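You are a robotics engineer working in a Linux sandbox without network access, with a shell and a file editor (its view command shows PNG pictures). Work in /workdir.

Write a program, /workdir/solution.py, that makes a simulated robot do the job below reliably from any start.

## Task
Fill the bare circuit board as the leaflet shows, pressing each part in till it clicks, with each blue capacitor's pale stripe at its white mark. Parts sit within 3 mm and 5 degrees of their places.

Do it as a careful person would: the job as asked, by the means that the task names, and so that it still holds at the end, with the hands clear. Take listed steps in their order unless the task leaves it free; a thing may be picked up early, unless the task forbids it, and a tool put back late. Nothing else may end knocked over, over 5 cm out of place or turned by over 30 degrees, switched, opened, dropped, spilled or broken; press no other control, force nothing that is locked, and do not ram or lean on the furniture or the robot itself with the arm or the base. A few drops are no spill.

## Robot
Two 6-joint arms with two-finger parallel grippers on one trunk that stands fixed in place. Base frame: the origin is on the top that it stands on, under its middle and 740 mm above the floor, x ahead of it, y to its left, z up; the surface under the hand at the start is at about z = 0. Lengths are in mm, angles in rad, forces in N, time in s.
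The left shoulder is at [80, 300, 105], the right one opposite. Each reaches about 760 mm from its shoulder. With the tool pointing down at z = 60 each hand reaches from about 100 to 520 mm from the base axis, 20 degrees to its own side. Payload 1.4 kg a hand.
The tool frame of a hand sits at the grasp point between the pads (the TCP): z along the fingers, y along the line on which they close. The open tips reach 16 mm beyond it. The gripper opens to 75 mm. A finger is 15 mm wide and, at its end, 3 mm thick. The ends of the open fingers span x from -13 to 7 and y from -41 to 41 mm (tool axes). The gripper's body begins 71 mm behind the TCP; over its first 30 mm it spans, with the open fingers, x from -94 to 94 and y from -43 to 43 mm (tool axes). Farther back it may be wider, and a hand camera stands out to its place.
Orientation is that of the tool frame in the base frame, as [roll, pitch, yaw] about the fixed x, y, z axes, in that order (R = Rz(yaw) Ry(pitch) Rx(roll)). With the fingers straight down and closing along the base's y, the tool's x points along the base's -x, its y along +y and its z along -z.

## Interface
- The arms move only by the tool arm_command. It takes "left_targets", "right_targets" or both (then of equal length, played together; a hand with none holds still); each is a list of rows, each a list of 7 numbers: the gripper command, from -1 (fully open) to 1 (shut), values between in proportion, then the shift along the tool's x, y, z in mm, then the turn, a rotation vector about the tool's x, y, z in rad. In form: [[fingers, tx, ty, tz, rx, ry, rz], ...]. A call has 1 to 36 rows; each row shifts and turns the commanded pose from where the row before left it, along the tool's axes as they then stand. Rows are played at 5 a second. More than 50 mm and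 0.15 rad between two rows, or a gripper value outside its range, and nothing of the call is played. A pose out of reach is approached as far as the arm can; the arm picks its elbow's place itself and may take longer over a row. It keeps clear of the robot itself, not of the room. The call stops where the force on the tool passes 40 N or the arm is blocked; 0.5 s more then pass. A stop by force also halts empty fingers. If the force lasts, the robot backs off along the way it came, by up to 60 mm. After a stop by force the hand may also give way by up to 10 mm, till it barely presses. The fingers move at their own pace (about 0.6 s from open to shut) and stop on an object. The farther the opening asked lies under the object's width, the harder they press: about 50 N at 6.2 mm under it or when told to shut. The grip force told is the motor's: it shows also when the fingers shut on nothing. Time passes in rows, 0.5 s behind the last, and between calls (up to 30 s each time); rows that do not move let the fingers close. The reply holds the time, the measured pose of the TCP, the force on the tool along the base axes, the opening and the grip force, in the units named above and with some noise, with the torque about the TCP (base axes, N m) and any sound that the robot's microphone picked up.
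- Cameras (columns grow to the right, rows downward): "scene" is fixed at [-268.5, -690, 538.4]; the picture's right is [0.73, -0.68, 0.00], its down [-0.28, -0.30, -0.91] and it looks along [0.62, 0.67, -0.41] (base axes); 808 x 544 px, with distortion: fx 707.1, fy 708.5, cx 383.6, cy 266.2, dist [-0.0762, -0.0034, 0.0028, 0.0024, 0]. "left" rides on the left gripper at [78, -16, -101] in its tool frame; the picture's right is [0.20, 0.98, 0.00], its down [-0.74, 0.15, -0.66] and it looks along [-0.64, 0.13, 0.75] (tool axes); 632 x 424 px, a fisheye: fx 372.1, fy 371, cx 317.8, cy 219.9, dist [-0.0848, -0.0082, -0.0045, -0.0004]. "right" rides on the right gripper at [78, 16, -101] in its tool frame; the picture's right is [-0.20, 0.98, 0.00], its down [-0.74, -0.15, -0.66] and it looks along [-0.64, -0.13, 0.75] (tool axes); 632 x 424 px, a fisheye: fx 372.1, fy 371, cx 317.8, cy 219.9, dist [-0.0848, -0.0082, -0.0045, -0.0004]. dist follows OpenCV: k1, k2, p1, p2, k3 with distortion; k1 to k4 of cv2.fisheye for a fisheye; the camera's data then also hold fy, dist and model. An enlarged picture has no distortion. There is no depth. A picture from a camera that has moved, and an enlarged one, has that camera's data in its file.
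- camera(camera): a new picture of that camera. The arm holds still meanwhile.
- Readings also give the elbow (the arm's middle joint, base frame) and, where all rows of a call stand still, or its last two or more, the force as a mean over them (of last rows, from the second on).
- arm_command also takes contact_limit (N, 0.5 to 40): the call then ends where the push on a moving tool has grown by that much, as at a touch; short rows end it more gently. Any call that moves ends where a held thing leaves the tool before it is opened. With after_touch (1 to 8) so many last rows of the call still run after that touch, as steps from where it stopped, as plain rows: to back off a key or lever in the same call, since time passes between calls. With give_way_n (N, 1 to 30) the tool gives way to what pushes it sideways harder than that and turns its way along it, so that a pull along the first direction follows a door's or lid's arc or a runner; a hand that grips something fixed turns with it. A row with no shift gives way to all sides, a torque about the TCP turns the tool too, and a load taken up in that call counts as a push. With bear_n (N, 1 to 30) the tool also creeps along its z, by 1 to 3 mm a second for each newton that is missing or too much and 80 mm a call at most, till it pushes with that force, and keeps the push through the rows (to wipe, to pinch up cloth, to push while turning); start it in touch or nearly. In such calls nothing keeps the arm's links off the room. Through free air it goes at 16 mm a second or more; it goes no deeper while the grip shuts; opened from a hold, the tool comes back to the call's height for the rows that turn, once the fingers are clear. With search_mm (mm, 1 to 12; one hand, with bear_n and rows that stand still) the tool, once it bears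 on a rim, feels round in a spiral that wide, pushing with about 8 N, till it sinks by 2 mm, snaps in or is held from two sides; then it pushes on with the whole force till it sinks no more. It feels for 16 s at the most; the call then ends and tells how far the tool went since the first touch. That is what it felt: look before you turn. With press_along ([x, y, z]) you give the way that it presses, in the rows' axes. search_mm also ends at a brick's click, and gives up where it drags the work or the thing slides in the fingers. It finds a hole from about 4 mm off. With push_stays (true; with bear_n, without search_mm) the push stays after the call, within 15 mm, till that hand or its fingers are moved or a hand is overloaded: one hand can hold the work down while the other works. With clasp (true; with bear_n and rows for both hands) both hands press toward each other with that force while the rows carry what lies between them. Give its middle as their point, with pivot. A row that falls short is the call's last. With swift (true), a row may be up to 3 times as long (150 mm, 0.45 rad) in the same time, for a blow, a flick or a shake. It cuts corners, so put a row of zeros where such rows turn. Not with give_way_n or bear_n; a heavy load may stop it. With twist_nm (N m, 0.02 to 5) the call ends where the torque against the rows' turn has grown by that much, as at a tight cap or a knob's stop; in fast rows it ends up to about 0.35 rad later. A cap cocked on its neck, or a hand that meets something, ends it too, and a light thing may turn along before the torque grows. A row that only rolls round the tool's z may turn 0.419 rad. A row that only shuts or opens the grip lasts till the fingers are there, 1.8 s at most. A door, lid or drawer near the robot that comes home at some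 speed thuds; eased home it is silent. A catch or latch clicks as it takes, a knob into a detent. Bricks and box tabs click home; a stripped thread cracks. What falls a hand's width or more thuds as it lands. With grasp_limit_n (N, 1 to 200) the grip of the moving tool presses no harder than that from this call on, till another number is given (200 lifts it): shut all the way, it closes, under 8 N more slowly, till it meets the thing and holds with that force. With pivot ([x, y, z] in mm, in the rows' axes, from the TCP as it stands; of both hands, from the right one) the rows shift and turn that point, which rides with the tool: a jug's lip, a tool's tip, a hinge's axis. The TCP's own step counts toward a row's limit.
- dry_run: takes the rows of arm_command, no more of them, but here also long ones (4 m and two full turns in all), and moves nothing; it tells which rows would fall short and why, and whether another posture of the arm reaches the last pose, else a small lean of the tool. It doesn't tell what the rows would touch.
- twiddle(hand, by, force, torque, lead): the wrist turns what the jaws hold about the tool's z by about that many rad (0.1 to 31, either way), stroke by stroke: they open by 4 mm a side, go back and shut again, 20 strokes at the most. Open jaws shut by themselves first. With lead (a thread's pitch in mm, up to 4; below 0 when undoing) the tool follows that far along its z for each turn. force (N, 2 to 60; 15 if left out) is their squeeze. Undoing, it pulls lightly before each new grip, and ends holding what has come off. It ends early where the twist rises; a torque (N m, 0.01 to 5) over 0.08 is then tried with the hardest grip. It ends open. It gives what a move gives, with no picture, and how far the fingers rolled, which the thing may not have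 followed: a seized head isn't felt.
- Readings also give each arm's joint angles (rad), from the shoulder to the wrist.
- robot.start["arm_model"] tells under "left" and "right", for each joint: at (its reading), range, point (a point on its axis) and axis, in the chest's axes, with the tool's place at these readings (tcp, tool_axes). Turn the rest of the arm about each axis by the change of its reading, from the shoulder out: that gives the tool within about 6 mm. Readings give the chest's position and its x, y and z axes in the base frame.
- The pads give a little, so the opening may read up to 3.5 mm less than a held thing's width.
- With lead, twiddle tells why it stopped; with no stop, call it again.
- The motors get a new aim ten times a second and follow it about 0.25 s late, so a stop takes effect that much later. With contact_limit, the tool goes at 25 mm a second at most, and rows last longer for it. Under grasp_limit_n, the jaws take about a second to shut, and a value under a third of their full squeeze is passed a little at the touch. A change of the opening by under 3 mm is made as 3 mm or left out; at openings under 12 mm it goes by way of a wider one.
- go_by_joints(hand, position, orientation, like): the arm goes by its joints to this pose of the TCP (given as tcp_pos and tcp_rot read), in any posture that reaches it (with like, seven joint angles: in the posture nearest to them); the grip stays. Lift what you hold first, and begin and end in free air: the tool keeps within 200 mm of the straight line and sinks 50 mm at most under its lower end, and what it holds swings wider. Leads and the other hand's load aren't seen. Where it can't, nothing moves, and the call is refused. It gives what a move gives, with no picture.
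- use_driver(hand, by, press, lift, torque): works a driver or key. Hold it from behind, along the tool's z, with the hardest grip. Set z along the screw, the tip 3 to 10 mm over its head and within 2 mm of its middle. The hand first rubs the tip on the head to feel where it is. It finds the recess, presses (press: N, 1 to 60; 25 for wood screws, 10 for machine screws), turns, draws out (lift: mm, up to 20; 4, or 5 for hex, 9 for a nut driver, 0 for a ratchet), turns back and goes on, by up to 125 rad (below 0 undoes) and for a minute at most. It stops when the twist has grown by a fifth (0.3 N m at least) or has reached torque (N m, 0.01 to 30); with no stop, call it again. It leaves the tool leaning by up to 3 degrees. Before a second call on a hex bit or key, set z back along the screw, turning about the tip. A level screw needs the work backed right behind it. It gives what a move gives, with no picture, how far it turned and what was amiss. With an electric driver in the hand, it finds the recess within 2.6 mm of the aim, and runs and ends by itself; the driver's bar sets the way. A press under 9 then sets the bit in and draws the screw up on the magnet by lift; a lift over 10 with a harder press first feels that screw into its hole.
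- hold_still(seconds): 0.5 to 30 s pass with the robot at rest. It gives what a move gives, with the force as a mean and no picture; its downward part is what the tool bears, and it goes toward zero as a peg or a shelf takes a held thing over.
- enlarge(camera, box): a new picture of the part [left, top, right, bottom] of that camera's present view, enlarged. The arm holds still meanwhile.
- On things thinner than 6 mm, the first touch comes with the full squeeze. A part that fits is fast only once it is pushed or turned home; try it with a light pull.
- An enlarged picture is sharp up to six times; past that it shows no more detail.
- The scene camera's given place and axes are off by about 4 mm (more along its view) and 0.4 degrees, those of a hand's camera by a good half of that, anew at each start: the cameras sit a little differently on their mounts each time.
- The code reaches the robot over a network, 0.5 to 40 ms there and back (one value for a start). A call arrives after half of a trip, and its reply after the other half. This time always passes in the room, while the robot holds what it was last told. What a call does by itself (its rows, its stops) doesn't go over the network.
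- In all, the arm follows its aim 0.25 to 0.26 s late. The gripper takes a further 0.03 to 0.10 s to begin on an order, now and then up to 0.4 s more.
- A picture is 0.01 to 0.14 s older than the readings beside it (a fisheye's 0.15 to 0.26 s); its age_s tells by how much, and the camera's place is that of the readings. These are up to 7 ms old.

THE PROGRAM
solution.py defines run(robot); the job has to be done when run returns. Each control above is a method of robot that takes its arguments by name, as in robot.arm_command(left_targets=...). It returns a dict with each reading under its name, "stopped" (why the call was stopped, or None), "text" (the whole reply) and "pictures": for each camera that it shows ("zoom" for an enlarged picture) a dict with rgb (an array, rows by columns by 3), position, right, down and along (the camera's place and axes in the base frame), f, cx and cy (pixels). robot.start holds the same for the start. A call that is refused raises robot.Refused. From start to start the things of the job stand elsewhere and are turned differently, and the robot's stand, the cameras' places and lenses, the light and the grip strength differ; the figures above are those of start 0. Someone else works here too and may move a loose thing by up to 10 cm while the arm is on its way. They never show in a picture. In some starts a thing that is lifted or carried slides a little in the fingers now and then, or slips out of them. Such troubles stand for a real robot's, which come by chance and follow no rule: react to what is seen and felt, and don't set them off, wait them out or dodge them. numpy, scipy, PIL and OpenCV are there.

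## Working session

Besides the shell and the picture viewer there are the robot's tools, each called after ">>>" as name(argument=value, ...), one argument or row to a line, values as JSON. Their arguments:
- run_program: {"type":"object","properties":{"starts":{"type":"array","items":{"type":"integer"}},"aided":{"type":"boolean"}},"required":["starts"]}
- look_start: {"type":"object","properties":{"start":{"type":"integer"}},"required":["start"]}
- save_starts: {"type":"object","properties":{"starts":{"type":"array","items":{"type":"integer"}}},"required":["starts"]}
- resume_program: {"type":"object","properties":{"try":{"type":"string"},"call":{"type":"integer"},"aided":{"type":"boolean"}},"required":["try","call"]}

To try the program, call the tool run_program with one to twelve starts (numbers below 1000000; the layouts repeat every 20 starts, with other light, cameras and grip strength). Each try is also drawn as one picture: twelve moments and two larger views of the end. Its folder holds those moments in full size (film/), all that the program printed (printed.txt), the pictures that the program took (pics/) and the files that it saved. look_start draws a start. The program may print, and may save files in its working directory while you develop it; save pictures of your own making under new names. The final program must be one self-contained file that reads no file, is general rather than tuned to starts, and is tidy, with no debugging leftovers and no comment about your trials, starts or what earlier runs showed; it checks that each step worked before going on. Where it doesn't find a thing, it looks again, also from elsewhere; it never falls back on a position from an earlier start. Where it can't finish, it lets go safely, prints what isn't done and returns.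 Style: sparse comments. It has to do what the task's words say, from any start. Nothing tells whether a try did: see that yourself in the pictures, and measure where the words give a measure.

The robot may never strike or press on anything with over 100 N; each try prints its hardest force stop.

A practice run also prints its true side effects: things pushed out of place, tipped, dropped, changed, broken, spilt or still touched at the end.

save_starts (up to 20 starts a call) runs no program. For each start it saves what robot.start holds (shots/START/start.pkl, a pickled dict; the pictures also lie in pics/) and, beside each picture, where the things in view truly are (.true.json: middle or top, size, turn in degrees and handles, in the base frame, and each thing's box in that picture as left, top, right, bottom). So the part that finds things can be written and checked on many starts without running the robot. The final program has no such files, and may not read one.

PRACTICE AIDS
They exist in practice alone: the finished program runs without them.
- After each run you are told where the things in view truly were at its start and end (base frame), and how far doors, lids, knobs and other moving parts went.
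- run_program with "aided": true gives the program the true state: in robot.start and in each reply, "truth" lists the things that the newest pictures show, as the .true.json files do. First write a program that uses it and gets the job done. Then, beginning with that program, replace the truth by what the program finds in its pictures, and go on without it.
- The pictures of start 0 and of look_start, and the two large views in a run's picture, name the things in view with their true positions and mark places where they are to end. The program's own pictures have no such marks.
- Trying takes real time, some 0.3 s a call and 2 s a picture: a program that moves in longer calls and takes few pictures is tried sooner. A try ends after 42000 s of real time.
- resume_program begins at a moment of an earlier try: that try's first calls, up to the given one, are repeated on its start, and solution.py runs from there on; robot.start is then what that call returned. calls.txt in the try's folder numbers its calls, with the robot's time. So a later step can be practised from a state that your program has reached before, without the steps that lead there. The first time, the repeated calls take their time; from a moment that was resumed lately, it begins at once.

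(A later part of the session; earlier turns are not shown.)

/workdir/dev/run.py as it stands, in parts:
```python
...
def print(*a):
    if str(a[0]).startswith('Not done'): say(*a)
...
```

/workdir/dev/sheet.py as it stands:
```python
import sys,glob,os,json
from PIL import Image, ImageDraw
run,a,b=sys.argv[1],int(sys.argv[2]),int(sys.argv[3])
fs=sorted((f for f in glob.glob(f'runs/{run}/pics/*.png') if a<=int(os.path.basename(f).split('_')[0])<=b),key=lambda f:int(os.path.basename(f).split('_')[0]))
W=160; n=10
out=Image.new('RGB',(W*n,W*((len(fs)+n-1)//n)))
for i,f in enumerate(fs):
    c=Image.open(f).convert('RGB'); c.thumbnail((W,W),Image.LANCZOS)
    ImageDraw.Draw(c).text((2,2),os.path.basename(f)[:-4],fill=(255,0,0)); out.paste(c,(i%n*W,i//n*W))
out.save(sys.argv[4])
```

View /workdir/runs/054_start313/film.png

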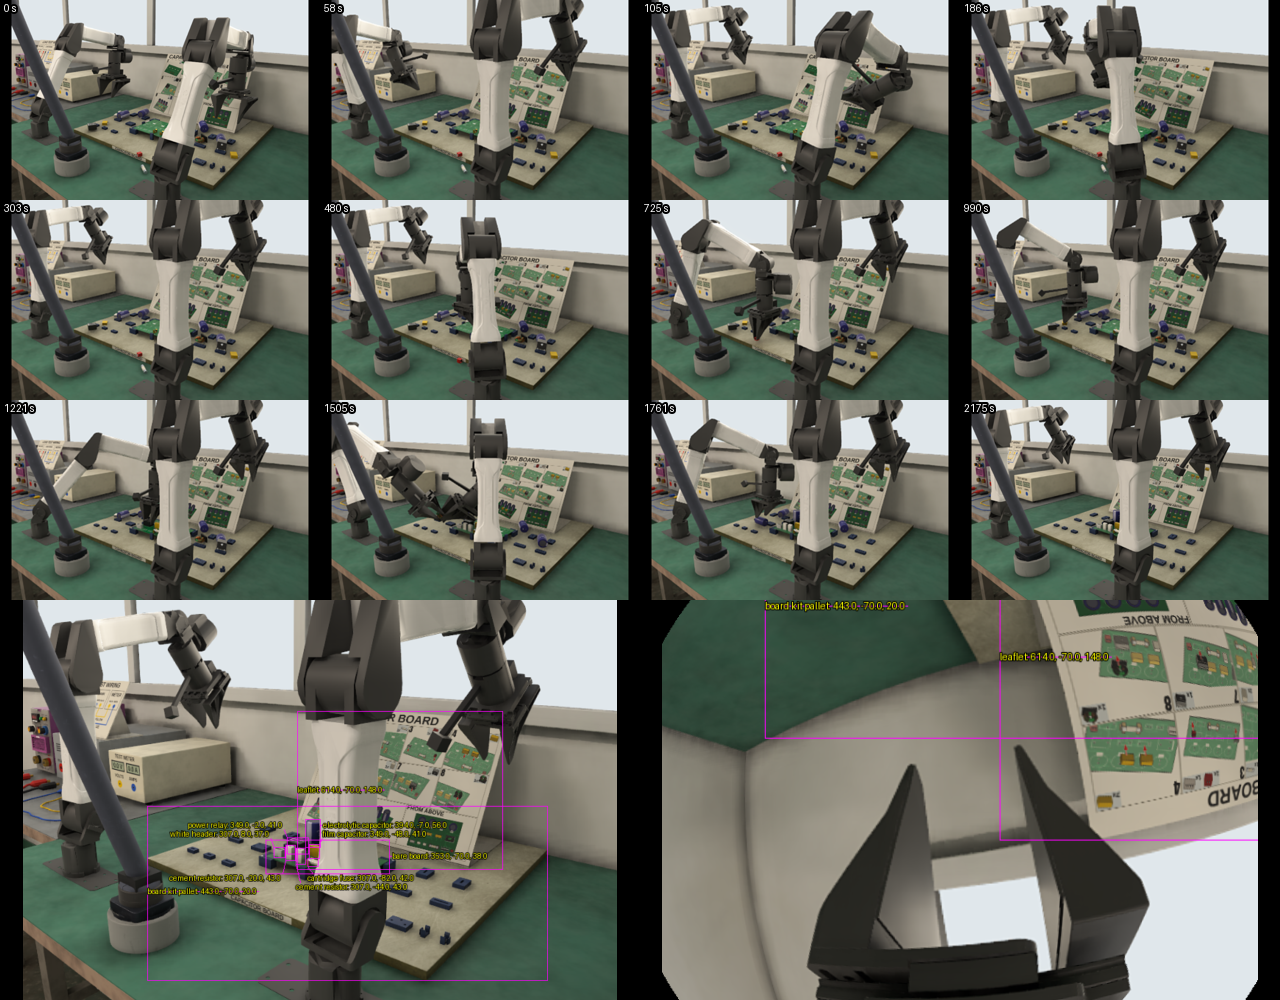

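View /workdir/dev/end_313.png

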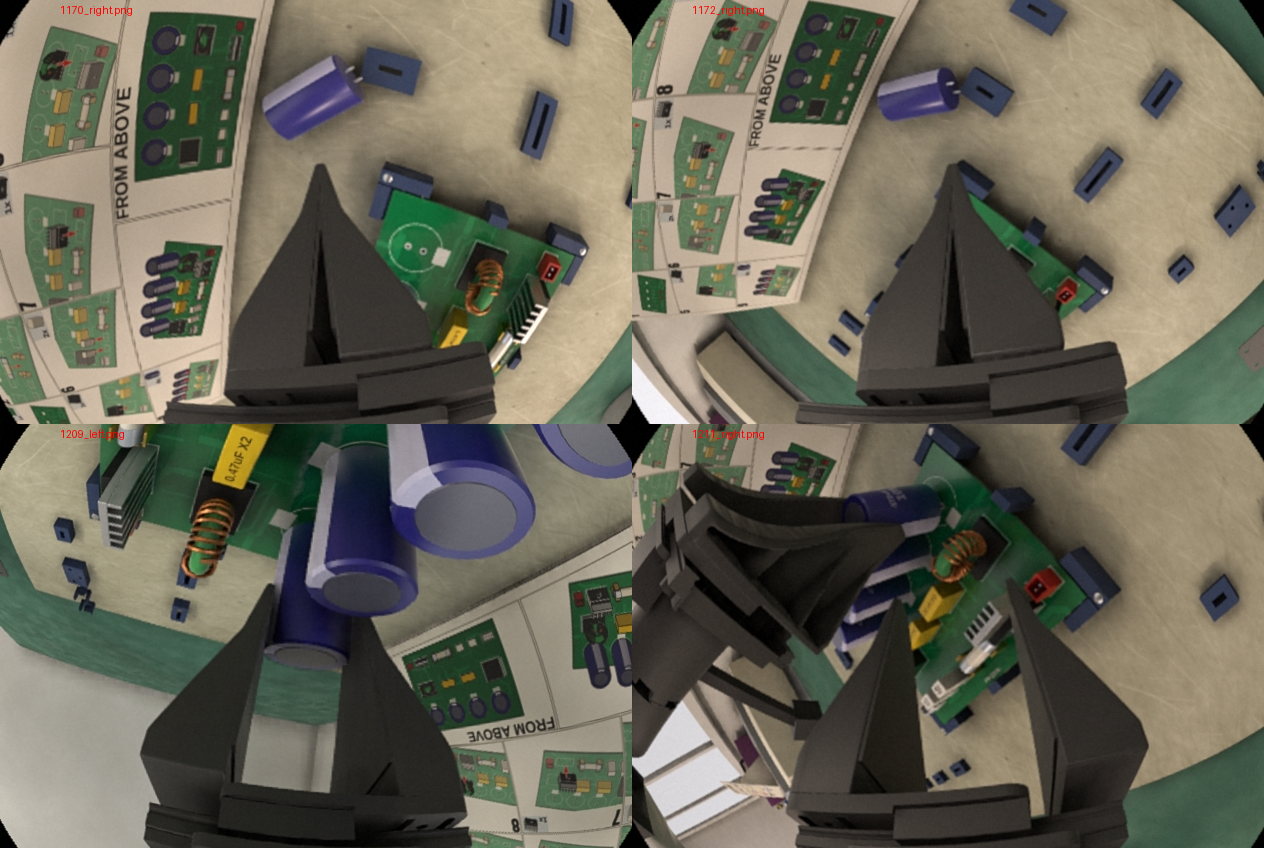

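>>> run_program(
  starts=[500,503,506,509,511,514],
)

```text
start 500: the program ran to its end; ended at 1887 s after 981 calls; force stops 1, the hardest at 40 N; side effects: none; picture: runs/055_start500/film.png
truly, at the start (base frame, mm): cartridge fuse middle [470.0, -222.0, 20.0], turned 106.0 degrees; white header middle [179.0, 164.0, 20.0], turned -83.0 degrees; film capacitor middle [316.0, 172.0, 21.0], turned 111.0 degrees; film capacitor middle [314.0, -300.0, 21.0], turned -101.0 degrees; power relay middle [214.0, 109.0, 29.0], turned 132.0 degrees; cement resistor middle [211.0, -85.0, 20.0], turned 135.0 degrees; cement resistor middle [140.0, 126.0, 5.0], turned 166.0 degrees; finned rectifier middle [263.0, 37.0, 23.0], turned -13.0 degrees; ring choke middle [462.0, -33.0, 25.0], turned -112.0 degrees; electrolytic capacitor middle [408.0, 144.0, 31.0], turned 47.0 degrees; electrolytic capacitor middle [474.0, 65.0, 31.0], turned 9.0 degrees; electrolytic capacitor middle [472.0, -164.0, 31.0], turned -116.0 degrees; electrolytic capacitor middle [465.0, -339.0, 31.0], turned -137.0 degrees; bare board middle [353.0, -70.0, 38.0], turned -90.0 degrees; board kit pallet middle [443.0, -70.0, 20.0], turned -90.0 degrees; leaflet middle [614.0, -70.0, 148.0], turned -90.0 degrees
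truly, at the end (base frame, mm): cartridge fuse middle [307.0, -83.0, 42.0], turned -90.0 degrees; white header middle [307.0, 8.0, 37.0], turned 90.0 degrees; red header middle [307.0, -154.0, 37.0], turned -90.0 degrees; film capacitor middle [349.0, -88.0, 41.0], turned 90.0 degrees; film capacitor middle [349.0, -49.0, 41.0], turned 90.0 degrees; power relay middle [349.0, -2.0, 41.0], turned -90.0 degrees; cement resistor middle [307.0, -21.0, 43.0], turned -90.0 degrees; cement resistor middle [307.0, -45.0, 43.0], turned 90.0 degrees; finned rectifier middle [308.0, -126.0, 47.0], turned -90.0 degrees; ring choke middle [349.0, -134.0, 49.0], turned -90.0 degrees; electrolytic capacitor middle [393.0, -49.0, 56.0], turned -90.0 degrees; electrolytic capacitor middle [393.0, -91.0, 56.0], turned -90.0 degrees; electrolytic capacitor middle [393.0, -133.0, 56.0], turned -90.0 degrees; electrolytic capacitor middle [394.0, -7.0, 56.0], turned -90.0 degrees; bare board middle [353.0, -70.0, 38.0], turned -90.0 degrees; leaflet middle [614.0, -70.0, 148.0], turned -90.0 degrees
the right arm stopped: stopped in row 5 (right hand): the held thing left the tool; the commanded pose is now the measured one

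start 503: the program ran to its end; ended at 1946 s after 1077 calls; force stops 0; side effects: none; picture: runs/055_start503/film.png
truly, at the start (base frame, mm): cartridge fuse middle [250.0, -303.0, 20.0], turned 29.0 degrees; white header middle [405.0, 199.0, 22.0], turned 84.0 degrees; red header middle [345.0, 144.0, 20.0], turned 107.0 degrees; film capacitor middle [378.0, 110.0, 21.0], turned -97.0 degrees; film capacitor middle [427.0, -257.0, 21.0], turned -56.0 degrees; power relay middle [401.0, 300.0, 14.0], turned -16.0 degrees; cement resistor middle [553.0, 275.0, 20.0], turned 172.0 degrees; cement resistor middle [588.0, 211.0, 20.0], turned 103.0 degrees; finned rectifier middle [506.0, -41.0, 23.0], turned 136.0 degrees; ring choke middle [471.0, -313.0, 25.0], turned -58.0 degrees; electrolytic capacitor middle [443.0, 125.0, 31.0], turned -169.0 degrees; electrolytic capacitor middle [501.0, 29.0, 31.0], turned 87.0 degrees; electrolytic capacitor middle [447.0, -197.0, 31.0], turned 48.0 degrees; electrolytic capacitor middle [575.0, -274.0, 31.0], turned 94.0 degrees; bare board middle [403.0, -20.0, 38.0], turned -90.0 degrees; board kit pallet middle [493.0, -20.0, 20.0], turned -90.0 degrees
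truly, at the end (base frame, mm): cartridge fuse middle [357.0, -32.0, 42.0], turned 90.0 degrees; white header middle [357.0, 58.0, 37.0], turned 89.0 degrees; red header middle [357.0, -104.0, 37.0], turned -90.0 degrees; film capacitor middle [399.0, -38.0, 41.0], turned -90.0 degrees; film capacitor middle [399.0, 2.0, 41.0], turned 90.0 degrees; power relay middle [399.0, 48.0, 41.0], turned -90.0 degrees; cement resistor middle [357.0, 30.0, 43.0], turned -90.0 degrees; cement resistor middle [357.0, 7.0, 44.0], turned -90.0 degrees; finned rectifier middle [359.0, -76.0, 47.0], turned -90.0 degrees; ring choke middle [399.0, -84.0, 49.0], turned -90.0 degrees; electrolytic capacitor middle [444.0, -41.0, 56.0], turned -90.0 degrees; electrolytic capacitor middle [444.0, -83.0, 56.0], turned -90.0 degrees; electrolytic capacitor middle [444.0, 43.0, 56.0], turned -90.0 degrees; electrolytic capacitor middle [444.0, 2.0, 56.0], turned -90.0 degrees; bare board middle [403.0, -20.0, 38.0], turned -90.0 degrees; board kit pallet middle [493.0, -20.0, 20.0], turned -90.0 degrees
the resistor is not where it was

start 506: the program ran to its end; ended at 1897 s after 1080 calls; force stops 1, the hardest at 40 N; side effects: none; picture: runs/055_start506/film.png
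truly, at the start (base frame, mm): cartridge fuse middle [468.0, -18.0, 20.0], turned -68.0 degrees; white header middle [446.0, 118.0, 20.0], turned 22.0 degrees; red header middle [318.0, -200.0, 20.0], turned 17.0 degrees; film capacitor middle [296.0, 255.0, 21.0], turned -18.0 degrees; film capacitor middle [382.0, -168.0, 21.0], turned 136.0 degrees; power relay middle [407.0, 182.0, 28.0], turned -84.0 degrees; cement resistor middle [150.0, -77.0, 7.0], turned 157.0 degrees; cement resistor middle [194.0, -29.0, 20.0], turned 97.0 degrees; finned rectifier middle [225.0, 110.0, 23.0], turned -103.0 degrees; ring choke middle [453.0, -268.0, 24.0], turned -113.0 degrees; electrolytic capacitor middle [380.0, 280.0, 31.0], turned 140.0 degrees; electrolytic capacitor middle [486.0, 173.0, 31.0], turned -21.0 degrees; electrolytic capacitor middle [439.0, -169.0, 30.0], turned -74.0 degrees; electrolytic capacitor middle [410.0, -251.0, 31.0], turned 2.0 degrees; bare board middle [353.0, 30.0, 38.0], turned -90.0 degrees; board kit pallet middle [443.0, 30.0, 20.0], turned -90.0 degrees
truly, at the end (base frame, mm): cartridge fuse middle [307.0, 18.0, 42.0], turned 90.0 degrees; white header middle [307.0, 108.0, 37.0], turned 90.0 degrees; red header middle [307.0, -54.0, 37.0], turned -88.0 degrees; film capacitor middle [349.0, 12.0, 41.0], turned -90.0 degrees; film capacitor middle [349.0, 52.0, 41.0], turned -90.0 degrees; power relay middle [349.0, 98.0, 41.0], turned -90.0 degrees; cement resistor middle [307.0, 56.0, 43.0], turned -90.0 degrees; cement resistor middle [307.0, 80.0, 43.0], turned -90.0 degrees; finned rectifier middle [309.0, -26.0, 47.0], turned -89.0 degrees; ring choke middle [349.0, -34.0, 49.0], turned -90.0 degrees; electrolytic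 capacitor middle [395.0, 9.0, 56.0], turned -90.0 degrees; electrolytic capacitor middle [394.0, -33.0, 56.0], turned -90.0 degrees; electrolytic capacitor middle [395.0, 51.0, 56.0], turned -90.0 degrees; electrolytic capacitor middle [394.0, 93.0, 56.0], turned -90.0 degrees; bare board middle [353.0, 30.0, 38.0], turned -90.0 degrees; leaflet middle [614.0, 30.0, 148.0], turned -90.0 degrees

start 509: the program ran to its end; ended at 1909 s after 972 calls; force stops 0; side effects: none; picture: runs/055_start509/film.png
truly, at the start (base frame, mm): cartridge fuse middle [204.0, -201.0, 15.0], turned -1.0 degrees; white header middle [337.0, 301.0, 20.0], turned 99.0 degrees; red header middle [270.0, -197.0, 20.0], turned -89.0 degrees; film capacitor middle [433.0, 275.0, 21.0], turned -136.0 degrees; film capacitor middle [443.0, -260.0, 21.0], turned 121.0 degrees; power relay middle [437.0, 359.0, 16.0], turned -87.0 degrees; cement resistor middle [246.0, 218.0, 20.0], turned 150.0 degrees; cement resistor middle [227.0, 123.0, 20.0], turned -13.0 degrees; finned rectifier middle [354.0, -220.0, 23.0], turned -68.0 degrees; ring choke middle [217.0, -143.0, 25.0], turned 165.0 degrees; electrolytic capacitor middle [527.0, 300.0, 31.0], turned -1.0 degrees; electrolytic capacitor middle [445.0, 229.0, 31.0], turned 147.0 degrees; electrolytic capacitor middle [506.0, -87.0, 30.0], turned 96.0 degrees; electrolytic capacitor middle [599.0, -344.0, 16.0], turned 129.0 degrees; bare board middle [403.0, 30.0, 38.0], turned -90.0 degrees; board kit pallet middle [493.0, 30.0, 20.0], turned -90.0 degrees
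truly, at the end (base frame, mm): cartridge fuse middle [356.0, 18.0, 42.0], turned 90.0 degrees; white header middle [356.0, 108.0, 37.0], turned -90.0 degrees; red header middle [356.0, -54.0, 37.0], turned -90.0 degrees; film capacitor middle [398.0, 13.0, 41.0], turned -90.0 degrees; film capacitor middle [398.0, 53.0, 41.0], turned 90.0 degrees; power relay middle [398.0, 98.0, 41.0], turned -90.0 degrees; cement resistor middle [356.0, 56.0, 43.0], turned -90.0 degrees; cement resistor middle [356.0, 80.0, 43.0], turned -90.0 degrees; finned rectifier middle [358.0, -26.0, 47.0], turned -90.0 degrees; ring choke middle [398.0, -34.0, 49.0], turned -90.0 degrees; electrolytic capacitor middle [444.0, -33.0, 56.0], turned -90.0 degrees; electrolytic capacitor middle [443.0, 9.0, 56.0], turned -90.0 degrees; electrolytic capacitor middle [444.0, 93.0, 56.0], turned -90.0 degrees; electrolytic capacitor middle [443.0, 51.0, 56.0], turned -90.0 degrees; bare board middle [402.0, 30.0, 38.0], turned -90.0 degrees; board kit pallet middle [493.0, 30.0, 20.0], turned -90.0 degrees
there is no way to handle the white header

start 511: the program ran to its end; ended at 2031 s after 1176 calls; force stops 0; side effects: none; picture: runs/055_start511/film.png
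truly, at the start (base frame, mm): cartridge fuse middle [276.0, -26.0, 20.0], turned -137.0 degrees; white header middle [258.0, 49.0, 20.0], turned -54.0 degrees; red header middle [571.0, -292.0, 20.0], turned -170.0 degrees; film capacitor middle [333.0, 161.0, 21.0], turned 17.0 degrees; film capacitor middle [390.0, -303.0, 21.0], turned -170.0 degrees; power relay middle [407.0, 188.0, 29.0], turned 135.0 degrees; cement resistor middle [454.0, 255.0, 20.0], turned -34.0 degrees; cement resistor middle [298.0, 57.0, 20.0], turned -90.0 degrees; finned rectifier middle [346.0, -207.0, 23.0], turned 70.0 degrees; ring choke middle [229.0, -296.0, 25.0], turned -170.0 degrees; electrolytic capacitor middle [554.0, 157.0, 30.0], turned -2.0 degrees; electrolytic capacitor middle [447.0, 132.0, 31.0], turned 75.0 degrees; electrolytic capacitor middle [441.0, -251.0, 31.0], turned -21.0 degrees; electrolytic capacitor middle [518.0, -298.0, 31.0], turned 153.0 degrees; bare board middle [403.0, -20.0, 38.0], turned -90.0 degrees; board kit pallet middle [493.0, -20.0, 20.0], turned -90.0 degrees
truly, at the end (base frame, mm): cartridge fuse middle [357.0, -31.0, 42.0], turned -90.0 degrees; white header middle [357.0, 58.0, 37.0], turned 91.0 degrees; red header middle [357.0, -104.0, 37.0], turned 90.0 degrees; film capacitor middle [399.0, -38.0, 41.0], turned 90.0 degrees; film capacitor middle [399.0, 2.0, 41.0], turned 90.0 degrees; power relay middle [399.0, 48.0, 41.0], turned -90.0 degrees; cement resistor middle [357.0, 31.0, 43.0], turned 90.0 degrees; cement resistor middle [357.0, 7.0, 44.0], turned -90.0 degrees; finned rectifier middle [358.0, -76.0, 47.0], turned -90.0 degrees; ring choke middle [399.0, -84.0, 49.0], turned 90.0 degrees; electrolytic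 capacitor middle [444.0, -83.0, 56.0], turned -90.0 degrees; electrolytic capacitor middle [443.0, -41.0, 56.0], turned -90.0 degrees; electrolytic capacitor middle [444.0, 43.0, 56.0], turned -90.0 degrees; electrolytic capacitor middle [444.0, 1.0, 56.0], turned -90.0 degrees; bare board middle [403.0, -20.0, 38.0], turned -90.0 degrees; board kit pallet middle [493.0, -20.0, 20.0], turned -90.0 degrees
the red header is not where it was

start 514: the program ran to its end; ended at 19017 s after 10550 calls; force stops 1, the hardest at 46 N; side effects: none; picture: runs/055_start514/film.png
truly, at the start (base frame, mm): cartridge fuse middle [270.0, -48.0, 20.0], turned -123.0 degrees; white header middle [421.0, 243.0, 20.0], turned 83.0 degrees; red header middle [325.0, -269.0, 20.0], turned 67.0 degrees; film capacitor middle [347.0, 117.0, 21.0], turned 136.0 degrees; film capacitor middle [396.0, -290.0, 21.0], turned 21.0 degrees; power relay middle [357.0, 204.0, 28.0], turned -166.0 degrees; cement resistor middle [378.0, 292.0, 11.0], turned -13.0 degrees; cement resistor middle [355.0, 293.0, 7.0], turned -2.0 degrees; finned rectifier middle [199.0, -152.0, 16.0], turned 60.0 degrees; ring choke middle [464.0, -250.0, 29.0], turned 44.0 degrees; electrolytic capacitor middle [444.0, 151.0, 31.0], turned -88.0 degrees; electrolytic capacitor middle [514.0, 57.0, 31.0], turned -5.0 degrees; electrolytic capacitor middle [455.0, -186.0, 31.0], turned 26.0 degrees; electrolytic capacitor middle [488.0, -378.0, 16.0], turned 134.0 degrees; bare board middle [403.0, -20.0, 38.0], turned -90.0 degrees; board kit pallet middle [493.0, -20.0, 20.0], turned -90.0 degrees
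truly, at the end (base frame, mm): cartridge fuse middle [353.0, -33.0, 47.0], turned -89.0 degrees; white header middle [352.0, 57.0, 42.0], turned 90.0 degrees; red header middle [353.0, -105.0, 42.0], turned -89.0 degrees; film capacitor middle [394.0, -38.0, 38.0], turned -89.0 degrees; film capacitor middle [394.0, 2.0, 38.0], turned -89.0 degrees; power relay middle [394.0, 48.0, 38.0], turned -89.0 degrees; cement resistor middle [353.0, 30.0, 48.0], turned 91.0 degrees; cement resistor middle [236.0, 40.0, 20.0], turned -131.0 degrees; finned rectifier middle [356.0, -77.0, 51.0], turned -90.0 degrees; ring choke middle [419.0, -108.0, 44.0], turned 133.0 degrees; electrolytic capacitor middle [486.0, -46.0, 30.0], turned -103.0 degrees; electrolytic capacitor middle [493.0, 4.0, 30.0], turned -59.0 degrees; electrolytic capacitor middle [451.0, -83.0, 36.0], turned -26.0 degrees; electrolytic capacitor middle [488.0, 37.0, 30.0], turned -59.0 degrees; bare board middle [398.0, -20.0, 34.0], turned -89.0 degrees; board kit pallet middle [493.0, -20.0, 20.0], turned -90.0 degrees
into its place
the capacitor has shifted in the fingers
the capacitor has shifted in the fingers
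the capacitor has shifted in the fingers
the capacitor did not go into its place
the capacitor has shifted in the fingers
the capacitor has shifted in the fingers
the left arm stopped: stopped in row 5 (left hand): the held thing left the tool; the commanded pose is now the measured one
the capacitor has shifted in the fingers
the capacitor did not go into its place
the capacitor has shifted in the fingers
the capacitor has shifted in the fingers
the capacitor did not go into its place
the right arm stopped: stopped in row 35 (right hand): the held thing left the tool; the commanded pose is now the measured one
the capacitor did not go into its place
the capacitor did not go into its place
the capacitor did not go into its place
the capacitor did not go into its place
the capacitor did not go into its place
the capacitor did not go into its place
the capacitor did not go into its place
the capacitor did not go into its place
the capacitor has shifted in the fingers
the resistor did not go into its place
the resistor has shifted in the fingers
the resistor did not go into its place
the resistor is not where it was
there is no way to handle the resistor
the resistor is not where it was
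there is no way to handle the resistor
the resistor did not go into its place
the resistor did not go into its place
the resistor is not where it was
the resistor did not go into its place
the resistor did not go into its place
the resistor is not where it was
the resistor has shifted in the fingers
there is no way to handle the resistor
the resistor did not go into its place
the resistor did not go into its place
the resistor did not go into its place
the resistor did not go into its place
the resistor has shifted in the fingers
the resistor has shifted in the fingers
the resistor did not go into its place
the resistor has shifted in the fingers
the resistor has shifted in the fingers
the right hand did not get hold of the rectifier
the left hand did not get hold of the rectifier
the right hand did not get hold of the rectifier
the left hand did not get hold of the rectifier
the left hand did not get hold of the rectifier
the right hand did not get hold of the rectifier
the left hand did not get hold of the rectifier
the right hand did not get hold of the rectifier
the left hand did not get hold of the rectifier
Not done: the resistor at (-46, 26) mm from the middle of the board.
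```

```bash
cd /workdir; head -12 runs/055_start514/printed.txt; grep -c . runs/055_start514/printed.txt; sort runs/055_start514/printed.txt | sed 's/row [0-9]*/row/' | uniq -c | sort -rn | head -30; cat > dev/seq.py <<'E'
import sys
L=[l.split() for l in open(f'runs/{sys.argv[1]}/calls.txt')]
t=[0]+[float(l[1]) for l in L]; s=''
for i,l in enumerate(L):
    if not int(sys.argv[2])<=int(l[0])<=int(sys.argv[3]): continue
    dt=t[i+1]-t[i]; k=l[3]
    s+=f'\n[{l[0]}] J ' if k=='go_by_joints' else f'{dt:.1f} ' if k=='arm_command' else k[0]+' '
print(s)
E
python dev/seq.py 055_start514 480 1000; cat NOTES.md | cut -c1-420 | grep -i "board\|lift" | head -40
```

```text
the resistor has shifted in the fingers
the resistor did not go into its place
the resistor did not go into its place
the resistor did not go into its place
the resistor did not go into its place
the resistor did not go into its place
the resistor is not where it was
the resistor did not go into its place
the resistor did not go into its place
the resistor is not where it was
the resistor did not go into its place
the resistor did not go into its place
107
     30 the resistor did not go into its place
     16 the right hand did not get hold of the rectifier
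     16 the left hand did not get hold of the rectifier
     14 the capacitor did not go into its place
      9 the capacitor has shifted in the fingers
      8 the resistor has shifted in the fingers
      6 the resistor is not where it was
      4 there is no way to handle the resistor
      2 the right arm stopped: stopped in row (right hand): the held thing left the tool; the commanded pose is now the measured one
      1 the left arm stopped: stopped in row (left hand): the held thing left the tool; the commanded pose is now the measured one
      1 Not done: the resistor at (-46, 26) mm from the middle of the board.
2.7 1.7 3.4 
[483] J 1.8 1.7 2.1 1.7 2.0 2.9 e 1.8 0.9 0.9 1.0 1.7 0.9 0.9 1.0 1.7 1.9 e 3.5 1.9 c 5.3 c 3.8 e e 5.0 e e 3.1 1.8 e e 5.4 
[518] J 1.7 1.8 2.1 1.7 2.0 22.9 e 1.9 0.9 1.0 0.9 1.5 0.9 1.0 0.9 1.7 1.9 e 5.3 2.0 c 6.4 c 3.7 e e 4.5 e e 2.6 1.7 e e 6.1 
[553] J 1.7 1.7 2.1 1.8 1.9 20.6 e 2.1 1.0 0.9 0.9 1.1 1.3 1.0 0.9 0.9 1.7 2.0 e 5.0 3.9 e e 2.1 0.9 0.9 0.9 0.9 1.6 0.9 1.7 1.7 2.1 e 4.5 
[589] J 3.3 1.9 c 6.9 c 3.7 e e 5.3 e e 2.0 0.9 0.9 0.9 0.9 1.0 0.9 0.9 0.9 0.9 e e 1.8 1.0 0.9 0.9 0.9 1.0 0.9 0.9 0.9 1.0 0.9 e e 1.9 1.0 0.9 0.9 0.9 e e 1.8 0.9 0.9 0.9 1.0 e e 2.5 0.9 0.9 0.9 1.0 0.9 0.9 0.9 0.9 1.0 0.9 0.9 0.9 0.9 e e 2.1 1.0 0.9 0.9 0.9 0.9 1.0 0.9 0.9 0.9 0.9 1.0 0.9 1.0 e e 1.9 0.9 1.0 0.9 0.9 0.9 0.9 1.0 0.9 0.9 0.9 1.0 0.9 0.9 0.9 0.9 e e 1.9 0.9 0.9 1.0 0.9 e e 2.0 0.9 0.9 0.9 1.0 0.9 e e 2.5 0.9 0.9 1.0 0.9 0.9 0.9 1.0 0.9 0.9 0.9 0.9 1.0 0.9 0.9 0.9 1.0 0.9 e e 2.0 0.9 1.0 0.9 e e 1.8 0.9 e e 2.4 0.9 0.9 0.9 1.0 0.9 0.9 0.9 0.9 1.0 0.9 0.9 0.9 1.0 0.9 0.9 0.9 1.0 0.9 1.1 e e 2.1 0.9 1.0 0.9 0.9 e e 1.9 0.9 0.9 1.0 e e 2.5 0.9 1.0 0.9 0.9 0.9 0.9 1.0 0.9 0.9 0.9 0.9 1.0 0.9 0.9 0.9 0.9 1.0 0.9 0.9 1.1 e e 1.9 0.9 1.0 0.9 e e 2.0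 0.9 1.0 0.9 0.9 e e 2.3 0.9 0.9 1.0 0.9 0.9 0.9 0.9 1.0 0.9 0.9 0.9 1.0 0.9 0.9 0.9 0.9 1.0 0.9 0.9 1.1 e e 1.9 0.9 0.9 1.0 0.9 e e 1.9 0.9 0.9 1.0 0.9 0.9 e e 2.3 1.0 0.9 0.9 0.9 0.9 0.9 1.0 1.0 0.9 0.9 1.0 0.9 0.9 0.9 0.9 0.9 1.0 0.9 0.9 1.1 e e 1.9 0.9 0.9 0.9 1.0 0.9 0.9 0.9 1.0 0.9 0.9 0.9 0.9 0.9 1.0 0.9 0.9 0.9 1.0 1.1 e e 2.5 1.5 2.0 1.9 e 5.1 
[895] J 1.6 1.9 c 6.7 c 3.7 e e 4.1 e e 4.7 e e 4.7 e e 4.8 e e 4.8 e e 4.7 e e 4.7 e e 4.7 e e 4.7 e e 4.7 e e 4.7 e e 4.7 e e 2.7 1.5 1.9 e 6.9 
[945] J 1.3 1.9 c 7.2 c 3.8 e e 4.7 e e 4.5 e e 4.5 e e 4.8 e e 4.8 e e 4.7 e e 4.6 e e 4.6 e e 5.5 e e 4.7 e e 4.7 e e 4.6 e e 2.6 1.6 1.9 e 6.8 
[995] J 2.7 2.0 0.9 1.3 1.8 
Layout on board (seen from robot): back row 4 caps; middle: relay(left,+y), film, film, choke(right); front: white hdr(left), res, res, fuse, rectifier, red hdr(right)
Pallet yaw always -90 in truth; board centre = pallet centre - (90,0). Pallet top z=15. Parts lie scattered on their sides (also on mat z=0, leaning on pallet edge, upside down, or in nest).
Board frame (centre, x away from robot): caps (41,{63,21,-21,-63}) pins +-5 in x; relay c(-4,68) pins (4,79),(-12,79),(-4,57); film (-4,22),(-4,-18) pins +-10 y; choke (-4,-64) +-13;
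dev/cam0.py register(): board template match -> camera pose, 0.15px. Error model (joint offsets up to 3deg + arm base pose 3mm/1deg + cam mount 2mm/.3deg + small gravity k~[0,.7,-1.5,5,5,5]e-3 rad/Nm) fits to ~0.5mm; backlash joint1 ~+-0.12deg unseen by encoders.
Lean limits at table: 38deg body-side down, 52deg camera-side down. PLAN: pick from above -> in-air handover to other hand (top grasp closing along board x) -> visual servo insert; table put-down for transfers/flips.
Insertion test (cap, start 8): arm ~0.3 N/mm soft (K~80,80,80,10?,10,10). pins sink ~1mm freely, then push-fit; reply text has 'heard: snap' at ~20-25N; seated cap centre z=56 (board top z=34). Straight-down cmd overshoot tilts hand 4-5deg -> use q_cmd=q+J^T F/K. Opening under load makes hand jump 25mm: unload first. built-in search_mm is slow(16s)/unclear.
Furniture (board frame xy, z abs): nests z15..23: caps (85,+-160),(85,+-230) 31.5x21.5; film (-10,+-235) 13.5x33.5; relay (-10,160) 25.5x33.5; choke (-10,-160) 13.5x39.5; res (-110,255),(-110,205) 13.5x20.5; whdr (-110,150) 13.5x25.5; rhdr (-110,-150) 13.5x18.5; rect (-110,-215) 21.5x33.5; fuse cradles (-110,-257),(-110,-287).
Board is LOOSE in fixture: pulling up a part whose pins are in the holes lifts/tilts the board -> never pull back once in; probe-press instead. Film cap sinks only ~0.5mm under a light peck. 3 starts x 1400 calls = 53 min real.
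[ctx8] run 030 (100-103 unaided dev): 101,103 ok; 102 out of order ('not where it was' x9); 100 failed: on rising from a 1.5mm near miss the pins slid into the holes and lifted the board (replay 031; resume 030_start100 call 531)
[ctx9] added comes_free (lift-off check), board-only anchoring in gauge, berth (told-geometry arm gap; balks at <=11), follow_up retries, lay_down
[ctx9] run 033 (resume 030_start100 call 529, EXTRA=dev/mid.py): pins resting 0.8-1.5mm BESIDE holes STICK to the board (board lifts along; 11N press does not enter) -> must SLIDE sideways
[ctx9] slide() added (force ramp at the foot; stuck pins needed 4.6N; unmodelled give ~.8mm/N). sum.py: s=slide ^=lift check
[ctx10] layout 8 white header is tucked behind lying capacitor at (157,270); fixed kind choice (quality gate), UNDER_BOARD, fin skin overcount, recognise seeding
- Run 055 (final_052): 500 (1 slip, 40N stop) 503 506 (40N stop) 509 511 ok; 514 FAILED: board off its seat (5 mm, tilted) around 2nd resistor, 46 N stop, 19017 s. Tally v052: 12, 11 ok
```

View /workdir/runs/055_start514/film.png

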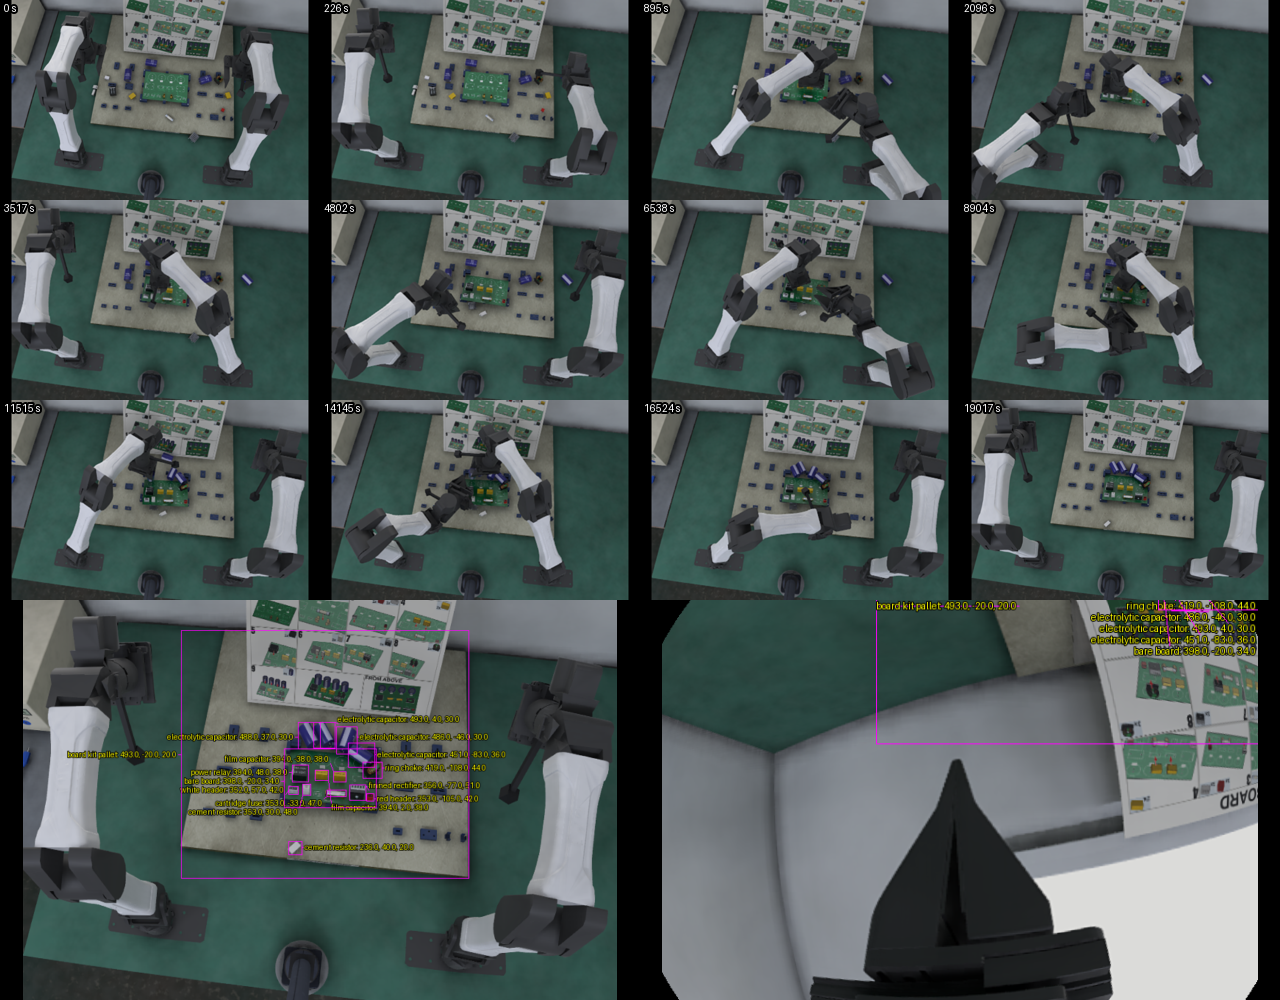

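```bash
cd /workdir; sed -i 's/^W=160; n=10/W=int(os.environ.get("W",160)); n=1600\/\/W/' dev/sheet.py; W=200 python dev/sheet.py 055_start514 610 935 dev/s1.png; sed -n 244,365p solution.py; sed -n '/^def pressing/,/^$/p' solution.py; grep -n "STIFFNESS =" solution.py; cat dev/mid.py
```

```text
# ---------------------------------------------------------------- the kit

PAINTS = ['other', 'mat', 'pallet', 'navy', 'board', 'robot', 'brass',
          'white', 'metal', 'red', 'yellow', 'black', 'coil', 'blue', 'stripe', 'grey', 'print']
PALLET_TOP, BOARD_TOP, PIN = 15., 34., 5.5
STRIPE = np.radians(22.2)


class Kind:
    """A sort of part. Its frame has z up from the board, x across its thickness and y along its width."""

    def __init__(self, name, size, solids, pins=(), marks=(), repaint=None):
        self.name, self.size, self.pins = name, np.array(size, float), np.array(pins, float).reshape(-1, 2)
        legs = [lathe([(.9, 0), (.9, 2 - PIN), (.25, -PIN)], 'metal', shift(x, y), 8, 1.6) for x, y in pins]
        self.body = Body(solids + legs, marks, repaint=repaint)
        self.bulk = Body(solids)
        self.middle = np.array([0, 0, size[Z] / 2])
        self.points = np.concatenate([self.bulk.skin[0][::4], self.bulk.edges[::2, :3], np.c_[self.pins, -PIN + 0 * self.pins[:, 0]]])


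def block(name, size, paint, pins, marks=(), panel=(0, 0), panel_paint='print', bevel=.15):
    def repaint(points, paints):
        paints[(points[:, Z] > size[Z] - .5) & (np.abs(points[:, :2]) < panel).all(1)] = panel_paint

    return Kind(name, size, [box(size[X] - 2 * bevel, size[Y] - 2 * bevel, (bevel, size[Z] - bevel), paint)], pins, marks, repaint)


def header(name, width, paint, pitch):
    return block(name, (10, width, 13), paint, [(0, -pitch / 2), (0, pitch / 2)], outline(rectangle(7.6, width - 2.4, 13)),
                 (3.9, width / 2 - 1.1), 'other', 0)


def paint_capacitor(points, paints):
    x, y, z = points.T
    around = np.degrees(np.arctan2(y, x))
    paints[(np.abs(around) > 180 - np.degrees(STRIPE)) & (z > .3)] = 'stripe'
    paints[(np.abs(around + 72) < 45) & (np.abs(z - 30) < 6)] = 'print'
    paints[(np.hypot(x, y) < 11.5) & (z > 49)] = 'grey'


def stripe_edges():
    marks = []
    for side in (1, -1):
        out = np.array([-np.cos(STRIPE), side * np.sin(STRIPE), 0])
        for ends, normal in (([(16.02, 48.5), (16.02, .5)], out), ([(11.6, 50), (14.8, 50)], UP)):
            marks.append((*[r * out + z * UP for r, z in ends[::side]], normal, 6))
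    return marks


def ring_piece(start, end, depth, half_width, outlined):
    """A stretch of the choke's ring, between two angles from its top."""
    section = circle(1, sides=12)[:, (0, 2, 1)] * (half_width, 0, depth) + 11.15 * UP
    corners = apply(shift(z=19.4) @ turn(X, np.radians(np.linspace(start, end, 6))), section)
    return Solid(corners.reshape(-1, 3), 'coil', outlined)


FUSE = Kind('fuse', (10.3, 38, 10),
            [lathe([(r, a), (r, b)], paint, shift(z=5) @ turn(X, np.pi / 2), 20)
             for r, a, b, paint in ((5.15, -18.9, -10, 'metal'), (5, -10, 10, 'white'), (5.15, 10, 18.9, 'metal'))])
RED = header('red header', 12, 'red', 5)
WHITE = header('white header', 20, 'white', 12)
FILM = block('film capacitor', (11, 26, 20), 'yellow', [(0, -10), (0, 10)], panel=(2, 10.5))
RELAY = block('relay', (27, 32, 20), 'black', [(8, 11), (-8, 11), (0, -11)],
              outline(rectangle(24, 1.8, 20, y=14.15), bright=.9), (8, 13), bevel=.3)
RESISTOR = block('resistor', (10, 14, 25), 'white', [(0, -3.5), (0, 3.5)], panel=(3.8, 4.2))
RECTIFIER = Kind('rectifier', (15, 30, 32),
                 [box((-7.2, -2.3), 29.8, (0, 21), 'black'), box((-2.3, 1.3), 30, (0, 32), 'metal')]
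                 + [box((1.3, 7.5), (y - .75, y + .75), (0, 32), 'metal', .4) for y in np.linspace(-14.25, 14.25, 6)],
                 [(4.5, 0), (-4.5, 11), (-4.5, -11)])
CHOKE = Kind('choke', (22, 34, 35),
             [box(21.7, 33.7, (.1, 3.9), 'black'), ring_piece(32, 140, 5.8, 7, .25), ring_piece(-140, -32, 5.8, 7, .25),
              ring_piece(-32, 32, 4.4, 4.4, .4), ring_piece(140, 220, 4.4, 4.4, 0)], [(0, -13), (0, 13)])
CAPACITOR = Kind('capacitor', (32, 32, 50), [lathe([(16, .1), (16, 48.7), (15.6, 49.6), (14.7, 50)], 'blue')], [(-5, 0), (5, 0)],
                 stripe_edges() + outline(circle(11.4, 50)), paint_capacitor)

CAPACITOR_ROW = (63, 21, -21, -63)
LEAFLET = [(FUSE, -46, -12), (RED, -46, -84), (WHITE, -46, 78), (FILM, -4, 22), (FILM, -4, -18), (RELAY, -4, 68),
           (RESISTOR, -46, 50), (RESISTOR, -46, 26), (RECTIFIER, -44.5, -56), (CHOKE, -4, -64),
           *[(CAPACITOR, 41, y) for y in CAPACITOR_ROW]]
KINDS = list(dict.fromkeys(kind for kind, _, _ in LEAFLET))
NESTS = ([(85, y, 31.5, 21.5) for y in (160, 230, -160, -230)] + [(-10, y, 13.5, 33.5) for y in (235, -235)]
         + [(-10, 160, 25.5, 33.5), (-10, -160, 13.5, 39.5), (-110, 255, 13.5, 20.5), (-110, 205, 13.5, 20.5),
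            (-110, 150, 13.5, 25.5), (-110, -150, 13.5, 18.5), (-110, -215, 21.5, 33.5)])


def silkscreen():
    """Loops of the board's print from the outermost inwards, each with its light band's half width (below 0: outside it)."""
    loops = []
    for kind, x, y in LEAFLET[1:]:
        for grow, bright in ((1, .35), (.3, -.35)):
            loops.append((circle(16 + grow, BOARD_TOP, x, y) if kind is CAPACITOR else
                          rectangle(*kind.size[:2] + 2 * grow, BOARD_TOP, x, y), bright))
        for px, py in kind.pins:
            loops += [(circle(r, BOARD_TOP, x + px, y + py, 10), bright) for r, bright in ((2.3, .55), (1.2, -.55))]
    return loops + [(rectangle(9, 12, BOARD_TOP, 24, y), 4.5) for y in CAPACITOR_ROW]


def fixture():
    solids = []
    for i, j in grid((1, -1), (1, -1)):
        solids += [box((65.5 * i, 73.5 * i), (73 * j, 103.5 * j), (PALLET_TOP, 37), 'navy'),
                   box((43 * i, 65.5 * i), (95.5 * j, 103.5 * j), (PALLET_TOP, 37), 'navy')]
    for i in (1, -1):
        solids += [box((66 * i, 72 * i), 12, (PALLET_TOP, 39), 'navy'), box(12, (96.5 * i, 102.5 * i), (PALLET_TOP, 39), 'navy')]
    return solids


BOARD = Body([box(130, 190, (BOARD_TOP - 3, BOARD_TOP), 'board')],
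             [mark for loop, bright in silkscreen() for mark in outline(loop, UP, bright)], 4)
UNDER_BOARD = Body([box(130, 190, (0, BOARD_TOP), 'other', 0)])
FIXTURE = Body(fixture(), step=4)
CLIPS = Body([box((-52.5, -39.5), (y - 4.5, y + 4.5), (BOARD_TOP, 45), 'brass', 0) for y in (-27.5, 3.5)])
PALLET = Body([box((-190, 370), 600, (0, PALLET_TOP), 'pallet')], step=4)
BLOCKS = Body([box((x - a / 2, x + a / 2), (y - b / 2, y + b / 2), (PALLET_TOP + .7, 23), 'navy') for x, y, a, b in NESTS]
              + [box((-117.5, -102.5), (y - 4, y + 4), (PALLET_TOP, 28), 'navy', 0) for y in (-257, -287)], step=4)
TENT = Body([Solid([(x, y, z) for x, z in ((164.5, 15), (261, 280), (360, 15)) for y in (-210, 210)], 'other', 0)])
MAT = Body([box(2400, 2400, (-20, 0), 'mat', 0)])
FURNITURE = [(body, np.eye(4)) for body in (PALLET, MAT, BOARD, FIXTURE, CLIPS, BLOCKS, TENT)]
GROUND = FURNITURE[:2]
LANDMARKS = [(body, np.eye(4)) for body in (BOARD, FIXTURE, PALLET, BLOCKS)]


def pressing(q, point, force=-UP):
    """What to add to the command for a point of the tool to push with this force."""
    return (apply(forward(q[..., None, :] + 1e-5 * np.eye(6)), point) - apply(forward(q), point)[..., None, :]) @ force / 1e-5 / STIFFNESS

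1654:STIFFNESS = np.array([80, 80, 80, 10, 10, 10]) * 1e3

# resume in the middle of an insertion: checkpoint CK_AT, robot at call RESUME[1]
CK_AT=520
_load=load_job
def load_job(data,robot): return _load(data,robot)
_pl=pickle.load
class _D(dict):
    def __missing__(s,k): return s[CK_AT]
def _pload(f):
    o=_pl(f); return _D(o) if isinstance(o,dict) else o
pickle.load=_pload
_insert=Hands.insert; _first=[True]
def _mid(self,arm,part,leg):
    if not _first[0]: return _insert(self,arm,part,leg)
    _first[0]=False
    M=[m for m in _pl(open(f'/workdir/runs/{RESUME[0]}/moves.pkl','rb')) if m[0]<=RESUME[1]]
    for a in self.arms:
        m=[m for m in M if m[1]==a.name][-1]; a.q=None; a.note(self.robot.start); a.aim=m[2][-1]; a.command=forward(a.aim)
    goal,place=min(((seat(*p)@S,p) for p in self.open_places() if p[0] is part.kind for S in symmetries(part.kind)),key=lambda g:norm(log6(inv(g[0])@arm.tool@part.grip)*np.repeat([1,50],3)))
    fixes={a:self.fix_of(a) for a in (arm,arm.other)}
    peck=Hands.peck; Hands.peck=lambda *a: setattr(Hands,'peck',peck)
    part.T,part.fast=self.drive_home(arm,part,goal,fixes)
    part.place=place; self.seated.append(part); self.let_go(arm); self.dismiss(arm.other,fixes); self.withdraw(arm)
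Hands.insert=_mid
```

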